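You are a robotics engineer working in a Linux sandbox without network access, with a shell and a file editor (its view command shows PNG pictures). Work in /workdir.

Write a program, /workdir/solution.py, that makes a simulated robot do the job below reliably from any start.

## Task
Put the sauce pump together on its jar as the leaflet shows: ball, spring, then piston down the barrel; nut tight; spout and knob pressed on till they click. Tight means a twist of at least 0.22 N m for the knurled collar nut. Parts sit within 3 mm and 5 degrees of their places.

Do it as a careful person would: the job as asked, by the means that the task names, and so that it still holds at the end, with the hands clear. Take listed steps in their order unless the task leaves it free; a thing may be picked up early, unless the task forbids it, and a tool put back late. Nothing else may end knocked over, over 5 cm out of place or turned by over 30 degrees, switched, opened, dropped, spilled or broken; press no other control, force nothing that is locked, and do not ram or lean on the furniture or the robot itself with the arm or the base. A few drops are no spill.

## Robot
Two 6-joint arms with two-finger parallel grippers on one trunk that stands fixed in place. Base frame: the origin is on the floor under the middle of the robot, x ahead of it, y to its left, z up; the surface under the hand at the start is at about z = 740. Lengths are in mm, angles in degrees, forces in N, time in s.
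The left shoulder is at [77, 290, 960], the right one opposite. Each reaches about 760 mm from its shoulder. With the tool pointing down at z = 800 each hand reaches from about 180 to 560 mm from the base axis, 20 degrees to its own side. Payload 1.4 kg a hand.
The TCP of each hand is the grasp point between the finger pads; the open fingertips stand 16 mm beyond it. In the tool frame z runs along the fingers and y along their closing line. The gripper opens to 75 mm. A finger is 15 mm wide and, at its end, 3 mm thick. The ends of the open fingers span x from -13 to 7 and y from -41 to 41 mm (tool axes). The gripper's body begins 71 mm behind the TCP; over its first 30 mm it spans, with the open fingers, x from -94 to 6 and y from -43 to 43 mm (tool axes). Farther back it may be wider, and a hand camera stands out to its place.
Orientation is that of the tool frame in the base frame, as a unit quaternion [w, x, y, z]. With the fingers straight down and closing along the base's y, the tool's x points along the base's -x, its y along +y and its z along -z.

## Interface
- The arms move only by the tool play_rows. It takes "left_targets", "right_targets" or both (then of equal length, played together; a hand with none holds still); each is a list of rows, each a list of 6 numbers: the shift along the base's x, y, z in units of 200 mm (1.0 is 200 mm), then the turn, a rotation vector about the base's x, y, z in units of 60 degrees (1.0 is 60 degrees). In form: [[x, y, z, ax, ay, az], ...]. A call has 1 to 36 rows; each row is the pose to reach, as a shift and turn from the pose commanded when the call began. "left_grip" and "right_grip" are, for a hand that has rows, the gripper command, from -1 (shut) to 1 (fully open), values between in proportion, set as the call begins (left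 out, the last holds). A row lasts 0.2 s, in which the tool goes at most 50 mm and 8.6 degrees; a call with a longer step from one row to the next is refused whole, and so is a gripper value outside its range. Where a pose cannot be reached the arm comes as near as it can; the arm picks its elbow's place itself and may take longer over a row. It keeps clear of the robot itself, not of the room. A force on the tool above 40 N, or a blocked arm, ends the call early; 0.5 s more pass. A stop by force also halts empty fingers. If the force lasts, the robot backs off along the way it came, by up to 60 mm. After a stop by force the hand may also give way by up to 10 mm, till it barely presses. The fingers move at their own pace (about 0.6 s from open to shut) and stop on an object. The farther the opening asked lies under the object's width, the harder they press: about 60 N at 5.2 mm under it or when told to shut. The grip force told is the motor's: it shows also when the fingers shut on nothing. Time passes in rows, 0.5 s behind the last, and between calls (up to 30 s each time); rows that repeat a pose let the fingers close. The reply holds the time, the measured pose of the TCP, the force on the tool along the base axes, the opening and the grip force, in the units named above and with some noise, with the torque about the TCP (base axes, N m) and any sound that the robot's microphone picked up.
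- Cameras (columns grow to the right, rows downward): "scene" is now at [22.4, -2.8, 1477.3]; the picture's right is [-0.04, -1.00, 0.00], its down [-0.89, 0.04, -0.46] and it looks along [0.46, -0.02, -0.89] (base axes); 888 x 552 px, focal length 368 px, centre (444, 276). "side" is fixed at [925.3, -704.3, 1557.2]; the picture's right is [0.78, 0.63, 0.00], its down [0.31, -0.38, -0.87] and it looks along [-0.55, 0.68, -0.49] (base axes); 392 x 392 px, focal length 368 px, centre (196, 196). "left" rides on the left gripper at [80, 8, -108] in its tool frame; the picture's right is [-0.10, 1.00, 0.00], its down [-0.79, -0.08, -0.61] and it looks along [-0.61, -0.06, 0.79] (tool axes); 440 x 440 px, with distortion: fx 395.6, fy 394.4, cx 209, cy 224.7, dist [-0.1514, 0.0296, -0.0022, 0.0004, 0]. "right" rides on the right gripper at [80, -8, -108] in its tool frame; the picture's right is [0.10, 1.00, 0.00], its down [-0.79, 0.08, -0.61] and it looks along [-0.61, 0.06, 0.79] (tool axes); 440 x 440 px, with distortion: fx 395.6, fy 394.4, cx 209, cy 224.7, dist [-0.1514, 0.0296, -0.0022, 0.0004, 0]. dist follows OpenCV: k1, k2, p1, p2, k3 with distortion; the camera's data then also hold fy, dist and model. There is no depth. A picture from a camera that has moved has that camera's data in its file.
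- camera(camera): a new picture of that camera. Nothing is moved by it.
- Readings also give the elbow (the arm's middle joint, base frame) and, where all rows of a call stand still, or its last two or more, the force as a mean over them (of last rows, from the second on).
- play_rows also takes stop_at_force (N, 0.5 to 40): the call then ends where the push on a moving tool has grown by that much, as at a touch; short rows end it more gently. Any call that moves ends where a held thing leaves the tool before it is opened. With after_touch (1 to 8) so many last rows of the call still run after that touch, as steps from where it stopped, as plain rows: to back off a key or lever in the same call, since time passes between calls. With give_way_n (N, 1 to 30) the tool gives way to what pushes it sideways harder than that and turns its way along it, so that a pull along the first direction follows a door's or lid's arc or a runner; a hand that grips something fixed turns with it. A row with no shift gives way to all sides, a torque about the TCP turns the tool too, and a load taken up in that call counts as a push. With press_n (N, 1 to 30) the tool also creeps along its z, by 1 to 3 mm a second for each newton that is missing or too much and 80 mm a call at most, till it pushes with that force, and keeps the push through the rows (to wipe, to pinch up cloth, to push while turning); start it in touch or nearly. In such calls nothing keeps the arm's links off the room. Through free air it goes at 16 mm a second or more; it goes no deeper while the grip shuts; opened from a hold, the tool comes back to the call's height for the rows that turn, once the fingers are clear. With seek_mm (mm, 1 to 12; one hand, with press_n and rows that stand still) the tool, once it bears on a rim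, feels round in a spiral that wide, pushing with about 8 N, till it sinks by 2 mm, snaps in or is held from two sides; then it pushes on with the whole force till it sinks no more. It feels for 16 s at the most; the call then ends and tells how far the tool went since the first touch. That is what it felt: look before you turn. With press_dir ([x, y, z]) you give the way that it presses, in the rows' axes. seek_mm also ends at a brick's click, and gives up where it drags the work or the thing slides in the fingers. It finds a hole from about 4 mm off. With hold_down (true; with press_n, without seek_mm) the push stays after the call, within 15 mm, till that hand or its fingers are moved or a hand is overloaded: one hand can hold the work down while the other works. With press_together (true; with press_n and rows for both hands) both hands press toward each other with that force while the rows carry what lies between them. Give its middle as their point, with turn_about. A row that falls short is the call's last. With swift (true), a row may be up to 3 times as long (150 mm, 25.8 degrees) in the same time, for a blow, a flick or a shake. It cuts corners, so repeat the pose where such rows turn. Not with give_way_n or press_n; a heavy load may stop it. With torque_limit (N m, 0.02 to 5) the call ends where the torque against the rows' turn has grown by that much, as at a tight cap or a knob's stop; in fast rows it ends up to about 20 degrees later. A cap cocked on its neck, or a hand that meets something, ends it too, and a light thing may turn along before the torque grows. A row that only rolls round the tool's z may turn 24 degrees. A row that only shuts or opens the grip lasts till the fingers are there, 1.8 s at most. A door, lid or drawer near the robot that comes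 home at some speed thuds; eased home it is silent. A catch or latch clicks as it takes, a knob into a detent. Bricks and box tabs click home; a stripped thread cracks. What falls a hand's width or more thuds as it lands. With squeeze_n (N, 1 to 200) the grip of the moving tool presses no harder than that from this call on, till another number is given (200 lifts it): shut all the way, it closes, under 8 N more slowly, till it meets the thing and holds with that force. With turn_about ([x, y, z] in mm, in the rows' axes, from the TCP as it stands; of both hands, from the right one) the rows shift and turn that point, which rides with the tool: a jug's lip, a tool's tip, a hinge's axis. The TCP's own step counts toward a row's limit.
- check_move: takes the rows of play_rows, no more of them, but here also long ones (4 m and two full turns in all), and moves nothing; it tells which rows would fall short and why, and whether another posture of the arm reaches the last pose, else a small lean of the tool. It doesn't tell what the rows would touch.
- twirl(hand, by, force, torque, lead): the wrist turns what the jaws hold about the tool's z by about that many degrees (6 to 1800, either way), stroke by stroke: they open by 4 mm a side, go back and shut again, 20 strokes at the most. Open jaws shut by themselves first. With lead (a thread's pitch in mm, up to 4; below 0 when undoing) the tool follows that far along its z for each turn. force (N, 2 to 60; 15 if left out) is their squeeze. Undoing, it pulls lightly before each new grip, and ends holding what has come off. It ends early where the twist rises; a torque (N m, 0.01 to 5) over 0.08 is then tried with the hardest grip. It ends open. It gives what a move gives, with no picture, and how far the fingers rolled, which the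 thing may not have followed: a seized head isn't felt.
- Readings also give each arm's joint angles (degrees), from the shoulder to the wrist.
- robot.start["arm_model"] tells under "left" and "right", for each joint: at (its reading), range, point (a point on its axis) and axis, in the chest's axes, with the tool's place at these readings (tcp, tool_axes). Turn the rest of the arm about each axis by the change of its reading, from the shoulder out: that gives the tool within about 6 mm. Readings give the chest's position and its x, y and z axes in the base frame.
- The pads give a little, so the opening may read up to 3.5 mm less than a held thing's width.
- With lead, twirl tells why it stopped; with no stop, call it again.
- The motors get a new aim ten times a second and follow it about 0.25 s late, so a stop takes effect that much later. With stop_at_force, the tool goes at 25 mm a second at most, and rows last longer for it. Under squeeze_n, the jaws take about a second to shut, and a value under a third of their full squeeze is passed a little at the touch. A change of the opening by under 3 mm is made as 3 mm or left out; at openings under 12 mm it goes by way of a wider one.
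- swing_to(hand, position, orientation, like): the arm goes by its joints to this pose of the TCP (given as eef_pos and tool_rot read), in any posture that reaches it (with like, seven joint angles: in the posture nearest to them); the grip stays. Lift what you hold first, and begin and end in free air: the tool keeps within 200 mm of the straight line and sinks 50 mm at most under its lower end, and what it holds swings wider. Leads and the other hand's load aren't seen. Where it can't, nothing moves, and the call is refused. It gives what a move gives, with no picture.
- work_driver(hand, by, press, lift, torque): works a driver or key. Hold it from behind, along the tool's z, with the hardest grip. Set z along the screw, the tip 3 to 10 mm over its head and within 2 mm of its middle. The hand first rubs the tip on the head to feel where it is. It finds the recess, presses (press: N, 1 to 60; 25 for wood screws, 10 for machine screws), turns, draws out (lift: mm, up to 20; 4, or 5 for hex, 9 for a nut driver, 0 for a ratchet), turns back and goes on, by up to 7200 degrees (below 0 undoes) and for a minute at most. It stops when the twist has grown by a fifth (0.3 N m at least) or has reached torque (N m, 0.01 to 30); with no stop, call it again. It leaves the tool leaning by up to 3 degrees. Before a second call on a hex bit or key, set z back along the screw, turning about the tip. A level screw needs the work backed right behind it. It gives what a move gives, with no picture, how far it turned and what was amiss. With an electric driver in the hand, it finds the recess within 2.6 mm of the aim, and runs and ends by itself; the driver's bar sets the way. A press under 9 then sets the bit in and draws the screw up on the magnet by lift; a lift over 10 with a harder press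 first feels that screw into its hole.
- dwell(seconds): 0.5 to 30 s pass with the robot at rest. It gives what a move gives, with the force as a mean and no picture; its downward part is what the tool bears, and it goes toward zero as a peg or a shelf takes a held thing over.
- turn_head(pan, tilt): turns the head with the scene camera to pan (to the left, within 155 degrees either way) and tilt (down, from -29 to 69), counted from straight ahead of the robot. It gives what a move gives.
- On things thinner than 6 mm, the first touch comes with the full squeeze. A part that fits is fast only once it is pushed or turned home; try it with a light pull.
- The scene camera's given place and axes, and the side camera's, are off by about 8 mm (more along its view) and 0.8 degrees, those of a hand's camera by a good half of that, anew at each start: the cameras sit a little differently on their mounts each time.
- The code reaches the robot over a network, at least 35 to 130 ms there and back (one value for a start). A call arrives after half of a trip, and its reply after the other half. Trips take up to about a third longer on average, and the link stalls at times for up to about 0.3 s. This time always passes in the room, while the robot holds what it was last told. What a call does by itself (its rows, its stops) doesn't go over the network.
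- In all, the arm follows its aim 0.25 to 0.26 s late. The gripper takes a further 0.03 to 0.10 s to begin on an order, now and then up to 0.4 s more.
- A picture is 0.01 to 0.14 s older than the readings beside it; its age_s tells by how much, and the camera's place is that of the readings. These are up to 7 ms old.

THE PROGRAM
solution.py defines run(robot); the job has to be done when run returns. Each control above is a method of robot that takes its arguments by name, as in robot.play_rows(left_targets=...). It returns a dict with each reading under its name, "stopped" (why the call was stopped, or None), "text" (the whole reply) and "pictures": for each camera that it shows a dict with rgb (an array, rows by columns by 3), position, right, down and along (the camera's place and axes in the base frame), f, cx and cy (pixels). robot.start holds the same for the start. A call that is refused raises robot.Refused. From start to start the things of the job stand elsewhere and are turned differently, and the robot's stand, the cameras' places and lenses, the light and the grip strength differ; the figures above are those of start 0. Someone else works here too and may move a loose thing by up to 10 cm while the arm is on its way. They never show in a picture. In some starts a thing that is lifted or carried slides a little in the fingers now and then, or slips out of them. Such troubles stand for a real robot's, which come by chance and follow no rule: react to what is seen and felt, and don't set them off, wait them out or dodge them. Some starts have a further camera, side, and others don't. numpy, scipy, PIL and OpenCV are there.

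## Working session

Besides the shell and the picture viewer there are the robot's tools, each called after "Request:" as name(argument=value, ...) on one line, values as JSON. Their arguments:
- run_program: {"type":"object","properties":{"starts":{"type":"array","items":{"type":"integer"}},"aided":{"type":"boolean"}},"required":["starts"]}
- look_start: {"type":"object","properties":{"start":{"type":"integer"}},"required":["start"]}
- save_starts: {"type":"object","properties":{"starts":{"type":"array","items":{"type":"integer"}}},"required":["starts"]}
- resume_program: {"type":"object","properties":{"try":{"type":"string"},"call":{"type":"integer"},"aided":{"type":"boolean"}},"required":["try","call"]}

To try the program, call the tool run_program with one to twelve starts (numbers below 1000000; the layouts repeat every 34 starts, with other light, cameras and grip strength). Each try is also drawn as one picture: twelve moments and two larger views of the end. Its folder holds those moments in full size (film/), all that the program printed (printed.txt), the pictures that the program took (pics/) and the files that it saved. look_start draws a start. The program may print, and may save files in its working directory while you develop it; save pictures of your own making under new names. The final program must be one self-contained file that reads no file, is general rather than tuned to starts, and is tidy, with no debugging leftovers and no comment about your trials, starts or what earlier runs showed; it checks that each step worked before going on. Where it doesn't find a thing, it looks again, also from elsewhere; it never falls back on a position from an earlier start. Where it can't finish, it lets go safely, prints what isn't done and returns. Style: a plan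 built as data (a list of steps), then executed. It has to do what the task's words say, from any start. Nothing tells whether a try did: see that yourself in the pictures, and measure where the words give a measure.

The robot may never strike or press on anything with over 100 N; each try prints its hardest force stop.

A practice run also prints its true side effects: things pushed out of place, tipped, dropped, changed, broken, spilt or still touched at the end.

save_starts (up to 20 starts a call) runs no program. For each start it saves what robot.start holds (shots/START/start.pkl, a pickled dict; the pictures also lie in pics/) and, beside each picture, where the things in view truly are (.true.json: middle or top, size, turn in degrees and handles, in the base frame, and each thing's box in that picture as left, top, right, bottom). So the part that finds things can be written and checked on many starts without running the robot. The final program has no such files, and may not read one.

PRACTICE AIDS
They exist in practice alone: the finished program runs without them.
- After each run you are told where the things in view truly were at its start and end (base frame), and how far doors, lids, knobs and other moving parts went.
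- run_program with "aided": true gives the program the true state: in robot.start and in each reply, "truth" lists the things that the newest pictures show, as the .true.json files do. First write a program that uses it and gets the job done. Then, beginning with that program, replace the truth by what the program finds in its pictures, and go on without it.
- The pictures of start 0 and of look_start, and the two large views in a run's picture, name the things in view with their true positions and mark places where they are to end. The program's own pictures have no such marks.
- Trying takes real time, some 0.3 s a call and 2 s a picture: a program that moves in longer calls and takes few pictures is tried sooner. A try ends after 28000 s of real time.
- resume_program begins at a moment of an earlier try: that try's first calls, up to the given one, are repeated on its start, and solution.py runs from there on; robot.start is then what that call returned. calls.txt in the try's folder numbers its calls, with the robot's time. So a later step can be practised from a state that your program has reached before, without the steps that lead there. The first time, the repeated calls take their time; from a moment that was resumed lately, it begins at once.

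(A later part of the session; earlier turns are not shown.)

```bash
cd /workdir && cat src/c_robot.py src/d_vision.py
```

```text
# ---------------------------------------------------------------- the robot's own shape

OPEN = 75.0
# Cross-sections of a finger: z, and there its least x, greatest x and thickness.
FINGER = [(16.0, -9.0, 5.2, 3.0), (-11.0, -30.0, 5.8, 7.3), (-52.0, -60.0, 6.5, 23.5)]
# The finger's outline as its camera sees it: (z, x) of the back edge, (z, thickness) in front.
FINGER_BACK = np.array([(-32, -43.1), (-20, -35.0), (0, -22.3), (6, -17.9), (12, -12.3), (16, -8.7)])
FINGER_FRONT = np.array([(-40, 18.6), (-12, 7.5), (-6, 6.5), (16, 2.9)])
FINGER_PAD = 0.75


def box(low, high):
    return np.array(list(itertools.product(*zip(low, high))), float)


def gripper_pieces(gap):
    """Corners of convex pieces in the tool frame: the fingers' four first, then the rest."""
    pieces = [np.array([(x, side * (gap / 2 + t), z) for z, back, front, thick in FINGER[k:k + 2]
                        for x in (back, front) for t in (0, thick)])
              for k in (0, 1) for side in (-1, 1)]
    half = max(gap / 2 + 36, 56)
    return pieces + [box((-92, -half, -71), (7, half, -52)), box((-94, -45, -95), (7, 45, -71)),
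                     box((-76, -32, -200), (-12, 32, -95)), box((69, -27, -140), (107, 27, -101)),
                     box((-12, -18, -130), (66, 18, -106))]


class Fingers:
    """The fingers as a shape to fit, which tells how their camera sits."""
    colour, size, spacing, middle = "black", 40.0, 2.0, np.zeros(3)

    def __init__(self, gap):
        self.solids, rows, points = (self,), [], []
        z = np.arange(15.0, -38, -1.5)
        for side in (-1, 1):
            inner = np.c_[np.interp(z, *FINGER_BACK.T), 0 * z + side * (gap / 2 + FINGER_PAD), z]
            outer = np.c_[5.4 - z / 50, side * (gap / 2 + np.interp(z, *FINGER_FRONT.T)), z]
            tip = np.array([(5.1, side * (gap / 2 + t), 16.0) for t in (1.3, 1.8, 2.3)])
            for line, outward in ((inner[z > -31], (0, -side, 0)), (outer, (0, side, 0)), (tip, UP)):
                rows.append(np.c_[line, unit(np.gradient(line, axis=0)),
                                  np.tile([*outward, 1, 0], (len(line), 1))])
            points.append((inner + outer) / 2)
        self.rows, self.points = np.vstack(rows), np.vstack(points)
        self.normals = np.tile([0.7, 0, -0.7], (len(self.points), 1))
        self.colours = np.array([self.colour] * len(self.points))

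    def outline(self, eye, spacing):
        return self.rows

    def hides(self, points, eye):
        return np.zeros(len(points), bool)


class Cloud:
    """Points on the surface of a piece that moves with the tool."""

    def __init__(self, points, padding=0.0):
        self.points, self.padding = points, padding
        self.centre = (points.min(0) + points.max(0)) / 2
        self.radius = norm(points - self.centre).max() + padding


def hexahedron_cloud(corners, spacing, padding):
    cube = corners.reshape(2, 2, 2, 3)
    steps = [np.linspace(0, 1, int(norm(np.diff(cube, axis=k)).max() / spacing + 2)) for k in range(3)]
    points = np.einsum("ai,bj,ck,ijkx->abcx", *[np.c_[1 - t, t] for t in steps], cube)
    inner = np.zeros(points.shape[:3], bool)
    inner[1:-1, 1:-1, 1:-1] = True
    return Cloud(points[~inner], padding)


@functools.lru_cache(64)
def gripper_clouds(gap):
    detail = [(5, 0)] * 2 + [(8, 1)] * 2 + [(15, 3)] * 5
    return [hexahedron_cloud(piece, *d) for piece, d in zip(gripper_pieces(gap), detail)]


class Boxes:
    """The boxes round some pieces, as an obstacle."""

    def __init__(self, pieces):
        self.centres = np.array([(piece.max(0) + piece.min(0)) / 2 for piece in pieces])
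        self.halves = np.array([np.ptp(piece, axis=0) / 2 for piece in pieces])

    def distance(self, points):
        d = np.abs(points[..., None, :] - self.centres) - self.halves
        return (norm(np.maximum(d, 0)) + np.minimum(d.max(-1), 0)).min(-1)


class Balls:
    def __init__(self, centres, radii):
        self.centres, self.radii = centres, radii

    def distance(self, points):
        return (norm(points[..., None, :] - self.centres) - self.radii).min(-1)


# Balls along an arm: from which joint to which, at what share of the way, how large.
LINKS = np.array([(1, 2, t, 42) for t in np.linspace(0, 1, 7)]
                 + [(2, 3, t, 46) for t in np.linspace(1 / 6, 1, 6)] + [(3, 4, 0.5, 42), (3, 4, 1, 42)])
FAR_FROM_HAND = 10  # so many of them, from the shoulder out, can be met by the arm's own hand


def link_balls(points):
    a, b = [points[..., LINKS[:, k].astype(int), :] for k in (0, 1)]
    return a + (b - a) * LINKS[:, 2:3]


TABLE = Boxes([box((100, -900, 600), (1100, 900, TABLE_Z))])
TRUNK = Boxes([box((-300, -520, 600), (156, 520, 868)), box((-300, -520, 600), (146, 520, 874)),
               box((-60, -50, 870), (50, 50, 1500))]
              + [box(base - [36, 36, 100], base + [36, 36, 0]) for base in BASES.values()])


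# ---------------------------------------------------------------- pictures

BOARD_RGB = np.array([88.0, 150.0, 92.0])
SPRING_PITCH = 6.5


def sample(image, uv):
    uv = np.ascontiguousarray(uv, np.float32)
    return cv2.remap(image, uv, None, cv2.INTER_LINEAR, borderMode=cv2.BORDER_REPLICATE)


def disk(diameter):
    size = int(diameter) // 2 * 2 + 1
    return cv2.getStructuringElement(cv2.MORPH_ELLIPSE, (size, size))


class Edges:
    """Colour gradients of an image, scaled by its brightness and less its grain."""

    def __init__(self, image):
        image = cv2.GaussianBlur(image, (0, 0), 0.7)
        self.gx = cv2.Sobel(image, cv2.CV_32F, 1, 0, scale=0.125)
        self.gy = cv2.Sobel(image, cv2.CV_32F, 0, 1, scale=0.125)
        self.level = cv2.GaussianBlur(image.mean(-1), (0, 0), 2.5) + 25
        self.grain = 1.3 * np.median(np.sqrt(self.gx ** 2 + self.gy ** 2).mean(-1))
        self.maps = None

    def _across(self, gx, gy, nx, ny):
        return norm(gx * nx + gy * ny) - 0.6 * norm(gy * nx - gx * ny)

    def _strength(self, across, level):
        contrast = np.maximum(across - self.grain, 0) / level
        return contrast / (contrast + 0.035)

    def profiles(self, uv, normals, offsets):
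        """Gradient and edge strength (0 to 1) along the normals through the points."""
        line = uv[:, None] + offsets[:, None] * normals[:, None]
        aside = normals[:, None, ::-1] * [1.5, -1.5]
        gx, gy = [sum(sample(g, line + k * aside) for k in (-1, 0, 1)) / 3 for g in (self.gx, self.gy)]
        across = self._across(gx, gy, normals[:, None, :1], normals[:, None, 1:])
        return across, self._strength(across, sample(self.level, uv[:, None]))

    def oriented(self):
        """Edge strength for eight directions of the normal."""
        if self.maps is None:
            maps = [self._across(self.gx, self.gy, np.float32(np.cos(a)), np.float32(np.sin(a)))
                    for a in np.arange(8) * np.pi / 8]
            self.maps = np.stack([cv2.GaussianBlur(self._strength(m, self.level), (0, 0), 0.8)
                                  for m in maps])
        return self.maps


class Picture:
    """One camera picture with the maps that models are matched against."""

    def __init__(self, camera, data, gain):
        self.camera = camera
        self.rgb = np.asarray(data["rgb"], np.float32)
        self.size = np.array(self.rgb.shape[1::-1])
        self.focal = np.array([data["f"], data.get("fy", data["f"])], float)
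        self.centre = np.array([data["cx"], data["cy"]], float) - 0.5
        self.lens = np.array(data.get("dist", np.zeros(5)), float)
        self.clear = np.full(self.rgb.shape[:2], 1e4, np.float32)  # depth at which the robot is
        self.edges = Edges(self.rgb)
        self.gain = self._white_balance() if gain is None else gain
        self.colours = self._colours()
        self.wires = {}

    def _white_balance(self):
        """Channel gains that give the green board its usual colour."""
        r, g, b = np.moveaxis(self.rgb, -1, 0)
        green = self.rgb[(g > 1.25 * r) & (g > 1.15 * b) & (g > 45)]
        if len(green) < 3000:
            return None
        green = green[green[:, 1] >= np.median(green[:, 1])]
        return (BOARD_RGB / np.median(green, 0)).astype(np.float32)

    def _colours(self):
        rgb = cv2.GaussianBlur(self.rgb, (0, 0), 0.8) * (1 if self.gain is None else self.gain)
        r, g, b = np.moveaxis(np.log(rgb + 6), -1, 0)
        red, blue, light = r - g, b - g, rgb.max(-1)
        green = ramp(-red, 0.2, 0.36) * ramp(-blue, 0.15, 0.3)
        wood = (ramp(red, 0.0, 0.08) * ramp(red, 0.5, 0.38) * ramp(red - blue, 0.3, 0.45)
                * ramp(blue, -0.85, -0.65) * ramp(light, 55, 80))
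        grey = ramp(np.abs(red + 0.04), 0.36, 0.24) * ramp(np.abs(blue + 0.06), 0.36, 0.24)
        colours = {
            "green": green,
            "wood": wood,
            "yellow": ramp(-blue, 0.6, 0.85) * ramp(red, -0.25, -0.1) * ramp(red, 0.55, 0.4),
            "blue": ramp(blue - red, 0.3, 0.55) * ramp(blue, -0.15, 0.05),
            "brown": ramp(red, 0.1, 0.35) * ramp(light, 190, 140) * ramp(blue, -1.3, -1.0) * (1 - wood),
            "black": ramp(light, 100, 65) * (1 - green * ramp(light, 25, 45)) * ramp(red, 0.5, 0.3),
            "white": grey * (1 - wood) * ramp(light, 50, 90),
        }
        colours["steel"] = (1 - np.maximum(green, wood)) * ramp(light, 25, 50)
        colours["mirror"] = 1 - green
        return colours

    def wire(self, depth):
        """Where fine dense texture fills the picture, as a spring's coils do at this depth."""
        pitch = int(round(SPRING_PITCH * self.focal[0] / depth))
        if pitch not in self.wires:
            e = self.edges
            contrast = np.sqrt(np.sum(e.gx ** 2 + e.gy ** 2, -1)) - 2 * e.grain
            dense = ramp(contrast / e.level, 0.02, 0.09).astype(np.float32) * (self.clear > depth)
            dense = cv2.morphologyEx(dense, cv2.MORPH_CLOSE, disk(1.3 * pitch + 1))
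            dense = cv2.morphologyEx(dense, cv2.MORPH_OPEN, disk(1.6 * pitch + 2))
            dense = cv2.erode(dense, disk(3))
            self.wires[pitch] = dense, Edges(np.dstack([100 + 100 * dense] * 3))
        return self.wires[pitch]

    def project(self, points):
        """Pixels of points given in the camera's frame."""
        xy = points[..., :2] / np.maximum(points[..., 2:], 5.0)
        r2 = np.minimum(np.sum(xy ** 2, -1, keepdims=True), 1.5)
        k1, k2, p1, p2, _ = self.lens
        bent = xy * (1 + k1 * r2 + k2 * r2 ** 2 + 2 * xy @ [[p2], [p1]]) + r2 * [p2, p1]
        return bent * self.focal + self.centre

    def ray(self, uv, rounds=5):
        """Directions, in the camera's frame, through pixels."""
        rays = np.concatenate([(uv - self.centre) / self.focal, np.ones_like(uv[..., :1])], -1)
        for _ in range(rounds):
            rays[..., :2] += (uv - self.project(rays * 100)) / self.focal
        return rays

    def shows(self, uv, depth):
        ij = np.clip(np.rint(uv).astype(int), 0, self.size - 1)
        inside = np.all((uv >= 3) & (uv < self.size - 4), -1)
        return inside & (self.clear[ij[..., 1], ij[..., 0]] > depth)

    def block(self, corners, grow):
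        """Marks what lies behind a convex piece of the robot (corners in the camera's frame)."""
        if corners[:, 2].min() < 10:
            return
        uv = self.project((corners[:, None] + corners).reshape(-1, 3) / 2)
        hull = cv2.convexHull(np.rint(np.clip(uv, -3e3, 3e3)).astype(np.int32))
        mask = cv2.fillConvexPoly(np.zeros(self.clear.shape, np.uint8), hull, 1)
        v, u = np.nonzero(cv2.polylines(mask, [hull], True, 1, 2 * grow + 1))
        planes = ConvexHull(corners).equations
        planes = planes[planes[:, 3] > 0]
        slope = self.ray(np.c_[u, v].astype(float), 2) @ planes[:, :3].T
        depth = np.max(planes[:, 3] / np.maximum(-slope, 1e-3), -1, initial=0)
        self.clear[v, u] = np.minimum(self.clear[v, u], np.minimum(depth, corners[:, 2].max()) - 1)


class View:
    """A shape as a picture should show it, at the pose T in the camera's frame."""

    def __init__(self, picture, shape, T, others=()):
        self.picture, self.shape, self.T = picture, shape, T
        self.depth = max(place_of(T, shape.middle)[2], 40.0)
        eye = inverse(T)[:3, 3]
        spacing = min(max(4 * self.depth / picture.focal[0], shape.size / 28), shape.spacing)
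        rows = np.vstack([solid.outline(eye, spacing) for solid in shape.solids])
        facing = np.sum(shape.normals * unit(eye - shape.points), -1) > 0.25
        facing = np.flatnonzero(facing)[::max(1, facing.sum() // 120)]
        points = np.vstack([rows[:, :3], shape.points[facing]])
        own = ~shape.hides(points, eye)
        seen = own & (carry(T, points)[:, 2] > 20)
        for other, other_T in others:
            relative = inverse(other_T) @ T
            some = np.flatnonzero(seen)
            seen[some] = ~other.hides(carry(relative, points[some]), place_of(relative, eye), -0.6)
        self.whole = rows[own[:len(rows)], 9].sum() + 1e-6
        self.rows, self.skin = rows[seen[:len(rows)]], facing[seen[len(rows):]]
        self.wiry = shape.solids[0].colour == "wire"

    def edges(self):
        return self.picture.wire(self.depth)[1] if self.wiry else self.picture.edges

    def colour(self, name):
        return self.picture.wire(self.depth)[0] if name == "wire" else self.picture.colours[name]

    def lines(self, T):
        """Camera-frame points, pixels and outward pixel normals of the edges at pose T."""
        points = carry(T, self.rows[:, :3])
        uv = self.picture.project(points)
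        along, outward = [self.picture.project(points + 0.2 * self.rows[:, k:k + 3] @ T[:3, :3].T) - uv
                          for k in (3, 6)]
        normals = unit(along[:, ::-1] * [1, -1])
        return points, uv, normals * np.where(np.sum(normals * outward, -1) < 0, -1, 1)[:, None]

    def share(self):
        """How much of the outline is in sight."""
        points, uv, _ = self.lines(self.T)
        return self.rows[self.picture.shows(uv, points[:, 2]), 9].sum() / self.whole

    def scores(self, shifts, T=None):
        """How well edges and colours agree (0 to 1 each) for pixel shifts of the model."""
        T, picture = self.T if T is None else T, self.picture
        shifts = np.asarray(shifts, int)

        def mean_of(maps, layers, points, weights):
            ij = np.rint(picture.project(points)).astype(int)[None] + shifts[:, None]
            shown = picture.shows(ij, points[:, 2]) * weights
            ij = np.clip(ij, 0, picture.size - 1)
            total = (maps[layers, ij[..., 1], ij[..., 0]] * shown).sum(1)
            missing = 0.25 * (weights.sum() - shown.sum(1)) + 1
            return (total + 0.1 * missing) / (shown.sum(1) + missing)

        points, uv, normals = self.lines(T)
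        step = 1 if len(shifts) == 1 else max(1, len(uv) // 110)
        layers = np.rint(heading(normals) / 22.5).astype(int) % 8
        edge = mean_of(self.edges().oriented(), layers[::step], points[::step], self.rows[::step, 9])
        if len(self.skin) == 0:
            return edge, 0 * edge
        names, layers = np.unique(self.shape.colours[self.skin], return_inverse=True)
        inner = carry(T, self.shape.points[self.skin])
        weights = np.array([COLOUR_WEIGHT.get(name, 1.0) for name in names])[layers]
        colour = mean_of(np.stack([self.colour(n) for n in names]), layers, inner, weights)
        return edge, colour

    def jacobian(self, T):
        """Pixels along the edges' normals for each unit of a nudge to T."""
        points, uv, normals = self.lines(T)
        scaled = normals * self.picture.focal / points[:, 2:]
        pull = np.c_[scaled, -np.sum(scaled * points[:, :2], -1) / points[:, 2]]
        return np.c_[pull, np.cross(points - T[:3, 3], pull) * RAD], uv, normals


COLOUR_WEIGHT = {"steel": 0.35}


@dataclass
class Fit:
    T: np.ndarray            # the pose found, in the camera's frame
    information: np.ndarray  # what the edges tell about a nudge to it
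    matched: float           # share of the edges in sight that were found
    colour: float
    surprise: float          # squared Mahalanobis distance from the expected pose
    share: float

    @property
    def accepted(self):
        return self.matched > 0.55 and self.surprise < 28

    @property
    def merit(self):
        return self.matched + 0.6 * self.colour - 0.006 * self.surprise


def refine(view, T, expected, spread, widths):
    """Moves the model from T onto the nearest edges, held by the prior (expected, spread)."""
    stiffness = np.zeros((7, 7))
    stiffness[:6, :6] = np.linalg.inv(spread)
    stiffness[6, 6] = 1 / (0.8 if view.wiry else 0.3) ** 2
    swell, offsets = 0.0, np.arange(-9, 9.1, 0.5)
    for width in widths:
        J, uv, normals = view.jacobian(T)
        J = np.c_[J, view.rows[:, 10]]
        across, strength = view.edges().profiles(uv, normals, offsets)
        left, middle, right = across[:, :-2], across[:, 1:-1], across[:, 2:]
        peak = (middle > left) & (middle >= right)
        places = offsets[1:-1] + 0.25 * (right - left) / np.maximum(2 * middle - left - right, 1e-6) * peak
        quality = peak * strength[:, 1:-1] ** 2
        base = view.rows[:, 9] * view.picture.shows(uv, carry(T, view.rows[:, :3])[:, 2])
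        scale = min(1.0, 45 / max(base.sum(), 1)) / (1.0 if view.wiry else 0.55) ** 2
        off = np.r_[difference(T, expected), swell]
        step = np.zeros(7)
        for _ in range(4):
            misses = places - (J @ step + swell * J[:, 6])[:, None]
            odds = quality * np.exp(-0.5 * (misses / width) ** 2)
            found = odds.sum(1) / (odds.sum(1) + 0.04)
            miss = (odds * misses).sum(1) / (odds.sum(1) + 1e-9)
            weighted = J.T * base * found * scale
            step += np.linalg.solve(weighted @ J + stiffness, weighted @ miss - stiffness @ (off + step))
        T, swell = nudged(T, step[:6]), swell + step[6]
    full = weighted @ J
    information = full[:6, :6] - np.outer(full[:6, 6], full[6, :6]) / (full[6, 6] + stiffness[6, 6])
    off = difference(T, expected)
    return Fit(T, information, float(base @ found / (base.sum() + 2)),
               float(view.scores([[0, 0]], T)[1][0]), float(off @ stiffness[:6, :6] @ off),
               float(base.sum() / view.whole))


def fit_shape(picture, shape, expected, spread, others=()):
    """Finds a shape near its expected pose (camera frame); None if too little is in sight."""
    view = View(picture, shape, expected, others)
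    if len(view.rows) < 10:
        return None
    uv = view.lines(expected)[1]
    anchor = view.rows[np.all((uv > -30) & (uv < picture.size + 30), -1), :3]
    if len(anchor) < 10:
        return None
    # The prior splits into what shifts the whole outline and what changes its form.
    centre = place_of(expected, anchor.mean(0))
    to_pixels = np.c_[np.eye(2), -centre[:2] / centre[2]] * picture.focal[0] / centre[2]
    S = to_pixels @ np.c_[np.eye(3), -skew(centre - expected[:3, 3]) * RAD]
    shift_spread = S @ spread @ S.T
    lift = spread @ S.T @ np.linalg.inv(shift_spread)
    rest = spread - lift @ S @ spread
    J = view.jacobian(expected)[0]
    blur = np.sqrt(np.mean(np.sum(J @ rest * J, -1)))
    sigma = np.minimum(np.sqrt(np.diag(shift_spread)), 35)
    stride = 1 if sigma.max() < 4 else 2
    shifts = np.array(list(itertools.product(
        *[stride * np.arange(-n, n + 1) for n in (3.3 * sigma / stride + 2).astype(int)])))
    unlikely = np.sum(shifts @ np.linalg.inv(shift_spread + np.eye(2)) * shifts, -1)
    shifts, unlikely = shifts[unlikely < 14], unlikely[unlikely < 14]
    values, vectors = np.linalg.eigh(rest)
    draws = np.random.RandomState(0).randn(int(np.clip(3 * (blur - 1), 0, 14)), 6)
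    draws = draws * np.sqrt(np.maximum(values, 0)) @ vectors.T
    starts = []
    for draw in np.vstack([np.zeros(6), draws]):
        edge, colour = view.scores(shifts, nudged(expected, draw))
        score = edge + 0.5 * colour - 0.004 * unlikely
        for _ in range(1 if len(draws) else 2):
            best = score.argmax()
            starts.append((score[best], nudged(expected, draw + lift @ shifts[best])))
            score = np.where(norm(shifts - shifts[best]) < 4, -1, score)
    starts.sort(key=lambda start: -start[0])
    starts = [T for score, T in starts[:5] if score > starts[0][0] - 0.12]
    widths = (3.5, 2.5, 1.6, 1.0) if blur > 1.2 else (1.6, 1.0)
    best = max((refine(view, T, expected, spread, widths) for T in starts), key=lambda fit: fit.merit)
    view = View(picture, shape, best.T, others)
    if len(view.rows) < 10:
        return None
    return refine(view, best.T, expected, spread, (1.2, 0.9, 0.8))
```

```bash
cd /workdir && cat src/e_belief.py src/f_rig.py src/g_space.py
```

```text
# ---------------------------------------------------------------- the estimate

MOUNT_TURN = {"left": [-28.46, -31.36, 91.77], "right": [-30.575, -27.726, 81.12]}
JOINT_OFFSETS = np.array([0.5, 0.5, 0.45, 3.0, 2.2, 1.8])
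FLEX = np.array([0.0, 0.04, 0.045, 0.55, 0.82, 0.0])        # degrees per N m
FLEX_SPREAD = np.array([0.0, 0.015, 0.015, 0.2, 0.15, 0.0])
BACKLASH = np.array([0.14, 0.0, 0.0, 0.0, 0.02, 0.06])
PLAY = np.array([0.07, 0.03, 0.04, 0.09, 0.09, 0.08])
BASE_ERROR = np.array([0.0, 0.0, 0.0, 0.0, -1.0, 0.0])
# The readings are trimmed to be about right at the fingertips, so an offset in
# the wrist comes with a contrary one of the arm's base.
TRIM = np.zeros((6, 6))
TRIM[[0, 2, 1, 5], [3, 3, 4, 4]] = 4.2, -0.65, -0.8, -0.3
FIT_NOISE = np.diag(np.square([0.12] * 3 + [0.08] * 3))


def spread_of(xy, z, tilt, spin):
    return np.diag(np.square([xy, xy, z, tilt, tilt, spin]).astype(float))


def moved_to(origin, point):
    """Restates a nudge about origin as one about point."""
    return np.block([[np.eye(3), -skew(point - origin) * RAD], [np.zeros((3, 3)), np.eye(3)]])


def in_axes(R):
    """Restates a nudge given in the axes R in their parent's axes."""
    return np.kron(np.eye(2), R)


class Belief:
    """Kalman filter over blocks of six numbers: joint errors, camera mounts, things' poses.

    A thing's pose is given in the frame of its holder: a tool, another thing or the base.
    """

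    def __init__(self, start):
        self.keys, self.value, self.holder = [], {}, {}
        self.P = np.zeros((0, 0))
        self.motors, self.links, self.nominal_mount = {}, {}, {}
        for hand in BASES:
            tool = reading_pose(start, hand)
            self.motors[hand] = self.links[hand] = solve(hand, tool)[0]
            camera = inverse(tool) @ camera_pose(start["pictures"][hand])
            self.nominal_mount[hand] = pose(rot(MOUNT_TURN[hand]), camera[:3, 3])
            self.put((hand, "offset"), np.zeros(6), np.diag(JOINT_OFFSETS ** 2))
            follows = np.zeros((6, len(self.P)))
            follows[:, self.span((hand, "offset"))] = TRIM
            self.put((hand, "base"), BASE_ERROR, spread_of(3, 2.5, 0.45, 0.05), follows=follows)
            self.put((hand, "flex"), FLEX.copy(), np.diag(FLEX_SPREAD ** 2))
            self.put((hand, "play"), np.zeros(6), np.diag(PLAY ** 2))
            axes = in_axes(rot(MOUNT_TURN[hand]))
            self.put(hand, self.nominal_mount[hand], axes @ spread_of(3, 6, 0.4, 0.4) @ axes.T, hand)
            self.put(hand + " fingers", pose(), spread_of(0.25, 0.25, 0.05, 0.05), hand)

    def span(self, key):
        i = 6 * self.keys.index(key)
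        return slice(i, i + 6)

    def put(self, key, value, spread, holder=None, follows=None):
        """Sets a block afresh; its error is follows @ (the state's error) plus spread."""
        if key not in self.keys:
            self.keys.append(key)
            self.P = np.pad(self.P, (0, 6))
        H = np.zeros((6, len(self.P)))
        if follows is not None:
            H[:, :follows.shape[1]] = follows
        rows, own = H @ self.P, H @ self.P @ H.T + spread
        s = self.span(key)
        self.P[s], self.P[:, s] = rows, rows.T
        self.P[s, s] = own
        self.value[key], self.holder[key] = value, holder

    def loosen(self, key, spread):
        s = self.span(key)
        self.P[s, s] += spread

    def follow(self, hand, tool_reading, via=()):
        """Takes in a new reading of an arm that went by way of the motor angles via."""
        motors = solve(hand, tool_reading)[0]
        for q in [*via, motors]:
            self.links[hand] = np.clip(self.links[hand], q - BACKLASH, q + BACKLASH)
        keep = np.exp(-np.abs(motors - self.motors[hand]).sum() / 40)
        self.motors[hand] = motors
        follows = np.zeros((6, len(self.P)))
        follows[:, self.span((hand, "play"))] = keep * np.eye(6)
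        self.put((hand, "play"), keep * self.value[hand, "play"],
                 (1 - keep ** 2) * np.diag(PLAY ** 2), follows=follows)

    def joint_error(self, hand, q):
        return (self.value[hand, "offset"] + self.value[hand, "play"]
                + self.value[hand, "flex"] * gravity_torques(hand, q))

    def base_error(self, hand):
        return nudged(pose(p=BASES[hand]), self.value[hand, "base"]) @ pose(p=-BASES[hand])

    def arm_at(self, hand, motors):
        """Points on the joints, their axes and the tool's pose, as they truly are."""
        points, axes, T = chain(hand, motors + self.joint_error(hand, motors))
        G = self.base_error(hand)
        return carry(G, points), axes @ G[:3, :3].T, G @ T

    def tool(self, hand):
        return self.arm_at(hand, self.links[hand])[2]

    def motors_for(self, hand, T):
        """Motor angles that truly bring the tool to T, and their room to the joints' ends."""
        q, room = solve(hand, inverse(self.base_error(hand)) @ T)
        q = q - self.joint_error(hand, q - self.value[hand, "offset"])
        return q, np.minimum(room, room_of(q))

    def frame(self, holder):
        if holder is None:
            return pose()
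        return self.tool(holder) if holder in BASES else self.where(holder)

    def where(self, key):
        return self.frame(self.holder[key]) @ self.value[key]

    def arm_jacobian(self, hand, point):
        points, axes, _ = self.arm_at(hand, self.links[hand])
        J = np.vstack([np.cross(axes, point - points).T * RAD, axes.T])
        H = np.zeros((6, len(self.P)))
        H[:, self.span((hand, "offset"))] = H[:, self.span((hand, "play"))] = J
        H[:, self.span((hand, "flex"))] = J * gravity_torques(hand, self.links[hand])
        H[:, self.span((hand, "base"))] = moved_to(BASES[hand], point)
        return H

    def frame_jacobian(self, holder, point):
        if holder is None:
            return np.zeros((6, len(self.P)))
        return self.arm_jacobian(holder, point) if holder in BASES else self.jacobian(holder, point)

    def jacobian(self, key, point):
        """How the state's error nudges a thing, in base axes and about point."""
        H, F = self.frame_jacobian(self.holder[key], point), self.frame(self.holder[key])
        H[:, self.span(key)] = moved_to((F @ self.value[key])[:3, 3], point) @ in_axes(F[:3, :3])
        return H

    def relative(self, key, frame):
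        """A thing's pose in the frame of another, and how the state's error nudges it there."""
        T, F = self.where(key), self.where(frame)
        H = in_axes(F[:3, :3].T) @ (self.jacobian(key, T[:3, 3]) - self.jacobian(frame, T[:3, 3]))
        return inverse(F) @ T, H

    def place(self, key, T, spread, like=None, holder=None):
        """Believes a thing to be at T (base frame), as surely as the thing like, plus spread."""
        H = self.frame_jacobian(None, T[:3, 3]) if like is None else self.jacobian(like, T[:3, 3])
        F = self.frame(holder)
        axes = in_axes(F[:3, :3].T)
        self.put(key, inverse(F) @ T, axes @ spread @ axes.T, holder,
                 axes @ (H - self.frame_jacobian(holder, T[:3, 3])))

    def forget(self, key):
        self.value.pop(key, None)

    def update(self, H, shift, information, noise):
        """A fit moved the quantity H @ state by shift, from a prior widened by noise."""
        S = H @ self.P @ H.T + noise
        gain = self.P @ H.T @ np.linalg.inv(S)
        after = np.linalg.inv(np.linalg.inv(S) + information)
        self.P -= gain @ (S - after) @ gain.T
        self._shift(gain @ shift)

    def insist(self, H, residual, sigma):
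        """Takes in that H @ (the state's error) is residual, give or take sigma."""
        gain = self.P @ H.T @ np.linalg.inv(H @ self.P @ H.T + np.diag(np.square(sigma)))
        self.P -= gain @ H @ self.P
        self._shift(gain @ residual)

    def _shift(self, deltas):
        self.P = (self.P + self.P.T) / 2
        for key, delta in zip(self.keys, deltas.reshape(-1, 6)):
            if key in self.value:
                value = self.value[key]
                self.value[key] = value + delta if value.ndim == 1 else nudged(value, delta)


# ---------------------------------------------------------------- moving the arms

ROW_UNITS = np.array([200.0] * 3 + [60.0] * 3)
# Shaking the joints by this much, ever less, frees them from their friction.
SHAKE = 0.85 * np.array([1, 1, -1, 1, 1, 1])
OTHER = {"left": "right", "right": "left"}


def paced(hand, path, speed):
    """Rows along a path of motor angles, at most speed mm each, gentle at both ends."""
    dense = np.vstack([np.linspace(a, b, 16, endpoint=False) for a, b in zip(path, path[1:])] + [path[-1]])
    T = forward(hand, dense)
    steps = difference(T[1:], T[:-1])
    cost = np.max([norm(steps[:, :3]), 5.8 * norm(steps[:, 3:]), 4.0 * np.abs(np.diff(dense, axis=0)).max(1)], 0)
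    run = np.r_[0, np.cumsum(cost + 1e-6)]
    count = int(run[-1] / speed + 2.5) if run[-1] > speed / 2 else 1
    pace = np.minimum(np.minimum(np.arange(count) + 1, count - np.arange(count)), 3)
    marks = np.cumsum(pace) / pace.sum() * run[-1]
    return np.stack([np.interp(marks, run, column) for column in dense.T], -1)


class Rig:
    """The robot's controls, with the poses last commanded and the estimate kept up to date."""

    def __init__(self, robot):
        self.robot, self.reply = robot, dict(robot.start)
        self.belief = Belief(robot.start)
        self.aim = {hand: reading_pose(robot.start, hand) for hand in BASES}

    def gap(self, hand):
        return float(self.reply[hand + "_finger_gap"])

    def force(self, hand):
        return np.array(self.reply[hand + "_ft_force"], float)

    def commanded(self, hand):
        return solve(hand, self.aim[hand])[0]

    def take(self, reply):
        self.reply.update(reply)
        for hand in BASES:
            self.belief.follow(hand, reading_pose(reply, hand))

    def rest_here(self, hand):
        self.aim[hand] = reading_pose(self.reply, hand)

    def rows(self, hand, motors):
        return {hand + "_targets": (difference(forward(hand, motors), self.aim[hand]) / ROW_UNITS).tolist()}

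    def allows(self, hand, motors):
        """Whether the robot's own check passes these rows."""
        some = np.unique(np.linspace(0, len(motors) - 1, 36).astype(int))
        return "fall short" not in self.robot.check_move(**self.rows(hand, motors[some]))["text"]

    def play(self, hand, motors, grip=None, **options):
        """Plays rows of motor angles. Returns why they ended early, or None."""
        if grip is not None:
            options[hand + "_grip"] = float(np.clip(2 * grip / OPEN - 1, -1, 1))
        for first in range(0, len(motors), 20):
            part = np.asarray(motors[first:first + 20])
            reply = self.robot.play_rows(**self.rows(hand, part), **options)
            self.take(reply)
            stop = reply["stopped"] or ("out of reach" if "out of reach" in reply["text"] else None)
            if stop:
                self.rest_here(hand)
                return stop
            self.aim[hand] = forward(hand, part[-1])
        return None

    def go(self, hand, path, speed=42, hold=1, **options):
        """Follows a path of motor angles, and fails if it is stopped."""
        rows = paced(hand, [self.commanded(hand), *path], speed)
        stop = self.play(hand, [*rows] + [rows[-1]] * hold, **options)
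        if stop:
            raise Failed(f"the {hand} arm was stopped: {stop}")

    def line(self, hand, T, start=None):
        """Motor angles along the straight way to the tool pose T."""
        start = self.belief.arm_at(hand, self.commanded(hand))[2] if start is None else start
        delta = difference(T, start)
        shares = np.linspace(0, 1, int(norm(delta[:3]) / 12) + 2)[1:]
        motors, room = self.belief.motors_for(hand, np.array([nudged(start, t * delta) for t in shares]))
        if room.min() < -1:
            raise Failed(f"the {hand} arm does not reach")
        return motors

    def rise(self, hand, height, speed=14, **options):
        """Goes straight up, as far as the arm reaches."""
        T = self.belief.tool(hand)
        heights = np.linspace(0, height, 9)[1:]
        path = []
        for h in heights:
            motors, room = self.belief.motors_for(hand, shifted(T, h * UP))
            if room < 0:
                break
            path.append(motors)
        if path:
            self.go(hand, path, speed, **options)

    def shake(self, hand, motors, count=9):
        sizes = np.linspace(1, 0, count) * (-1) ** np.arange(count)
        return [motors + size * SHAKE for size in [*sizes, 0]]

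    def settle(self, hand, T, within=0.6, point=(0.0, 0.0, 0.0)):
        """Brings the tool, in free air, to T, and its point (tool frame) exactly so."""
        aim = T
        for _ in range(5):
            rows = paced(hand, [self.commanded(hand), *self.line(hand, aim)], 25)
            stop = self.play(hand, [*rows[:-1], *self.shake(hand, rows[-1])])
            if stop:
                raise Failed(f"the {hand} arm was stopped: {stop}")
            self.belief.links[hand] = self.belief.motors[hand]
            miss = difference(self.belief.tool(hand) @ pose(p=point), T @ pose(p=point))
            if norm(miss[:3] * [1, 1, 0.6]) < within and norm(miss[3:]) < 0.7:
                return
            aim = shifted(aim, -0.5 * np.clip(miss[:3], -3, 3))

    def set_gap(self, hand, gap, squeeze=None):
        options = {} if squeeze is None else {"squeeze_n": squeeze}
        self.play(hand, [self.commanded(hand)], grip=gap, **options)


# ---------------------------------------------------------------- free space

ROOMY = 25.0  # clearances are not measured beyond this


def cloud_clearance(clouds, T, obstacles):
    """For each tool pose, the least distance of the clouds from the obstacles."""
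    best = np.full(len(T), ROOMY)
    centres, radii = np.array([c.centre for c in clouds]), np.array([c.radius for c in clouds])
    for shape, X, extra in obstacles:
        relative = inverse(X) @ T
        bounds = shape.distance(carry(relative, centres)) - radii - extra
        for cloud, bound in zip(clouds, bounds.T):
            some = np.flatnonzero((bound < best) & (best > -3))
            if len(some):
                d = shape.distance(carry(relative[some], cloud.points)).min(1) - cloud.padding - extra
                best[some] = np.minimum(best[some], d)
    return best


class Space:
    """Tells where an arm can be, and finds its ways."""

    def __init__(self, rig):
        self.rig, self.belief = rig, rig.belief
        self.random = np.random.RandomState(1)

    def things(self):
        return [name for name in SHAPES if name in self.belief.value]

    def obstacles(self, hand=None, without=()):
        """The room as (shape, pose, extra distance to keep), less what the hand holds."""
        found = [(TABLE, pose(), 0.0)]
        for name in self.things():
            if name not in without and (hand is None or self.belief.holder[name] != hand):
                found.append((SHAPES[name], self.belief.where(name), 12.0 * (name == "leaflet")))
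        return found

    def arm_obstacles(self, hand, motors=None):
        points, _, T = self.belief.arm_at(hand, self.belief.links[hand] if motors is None else motors)
        return [(Boxes(gripper_pieces(self.rig.gap(hand))), T, 12.0),
                (Balls(link_balls(points), LINKS[:, 3]), pose(), 12.0)]

    def load(self, hand):
        return [Cloud(carry(self.belief.value[name], SHAPES[name].points))
                for name in self.things() if self.belief.holder[name] == hand]

    def clearance(self, hand, motors, clouds, obstacles):
        """For motor angles, the least distance of the arm and its clouds from anything."""
        points, _, T = self.belief.arm_at(hand, motors)
        best = cloud_clearance(clouds, T, obstacles)
        balls = link_balls(points)[:, 6:]
        for shape, X, extra in obstacles:
            best = np.minimum(best, (shape.distance(carry(inverse(X), balls)) - LINKS[6:, 3]).min(1) - extra)
        # The robot judges its distance from itself by its readings.
        points, _, T = chain(hand, motors)
        own = Boxes(gripper_pieces(OPEN)[4:]).distance(carry(inverse(T), link_balls(points)))
        own = np.minimum((own - LINKS[:, 3])[:, :FAR_FROM_HAND].min(1),
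                         cloud_clearance(clouds, T, [(TRUNK, pose(), 0.0)]))
        return np.where(own < 1, np.minimum(best, own - 1), np.minimum(best, own + 12))

    def route(self, hand, goal, margin=14.0):
        """A path of motor angles to the goal that keeps clear of everything, or None."""
        start = self.rig.commanded(hand)
        clouds = gripper_clouds(self.rig.gap(hand)) + self.load(hand)
        obstacles = self.obstacles(hand) + self.arm_obstacles(OTHER[hand])
        ends = np.array([start, goal])
        at_ends = self.clearance(hand, ends, clouds, obstacles)
        places = self.belief.arm_at(hand, ends)[2]

        def free(a, b):
            count = int(max(np.abs(b - a) @ [0.8, 0.8, 0.6, 0.4, 0.4, 0.2], 3))
            motors = np.linspace(a, b, count)[1:]
            for some in (motors[::5], motors):
                away = norm(forward(hand, some)[:, None, :3, 3] - forward(hand, ends)[:, :3, 3])
                need = np.minimum(margin, np.min(at_ends - 1.5 + 0.15 * away, 1))
                if (self.clearance(hand, some, clouds, obstacles) < need).any():
                    return False
            return True

        def way_out(motors, T):
            """The end itself, then poses above and behind it that are reached freely."""
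            yield motors
            back = -T[:3, 2]
            for offset in (50 * UP, 50 * back, 110 * UP, 110 * unit(back + UP), 170 * unit(back + UP)):
                q, room = self.belief.motors_for(hand, shifted(T, offset))
                if room > 1 and free(motors, q):
                    yield q

        if free(start, goal):
            return [goal]
        outs, ins = list(way_out(start, places[0])), list(way_out(goal, places[1]))
        pairs = sorted(itertools.product(range(len(outs)), range(len(ins))), key=sum)
        for i, j in pairs[1:]:
            if free(outs[i], ins[j]):
                return [outs[i], ins[j], goal]
        for tries in range(160):
            a, b = outs[self.random.randint(len(outs))], ins[self.random.randint(len(ins))]
            lift = self.random.uniform(0, 1) * np.array([0, -25, -10, 10, 0, 0])
            wander = self.random.randn(6) * np.array([15, 10, 15, 15, 5, 25]) * min(1.5, 0.3 + tries / 50)
            via = [c + lift + wander for c in ((a + 0.2 * (b - a), b + 0.2 * (a - b)) if tries % 2 else [(a + b) / 2])]
            if room_of(np.array(via)).min() > 2 and all(map(free, [a, *via], [*via, b])):
                return [a, *via, b, goal]
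        return None

    def travel(self, hand, goal, **options):
        """Moves an arm to the motor angles by a free way."""
        for margin in (14.0, 22.0, 6.0):
            path = self.route(hand, goal, margin)
            if path and self.rig.allows(hand, paced(hand, [self.rig.commanded(hand), *path], 42)):
                for leg in path:
                    if np.abs(leg - self.rig.commanded(hand)).max() > 0.05:
                        self.rig.go(hand, [leg], hold=int(leg is goal), **options)
                return
        raise NoWay(f"no free way for the {hand} arm")
```

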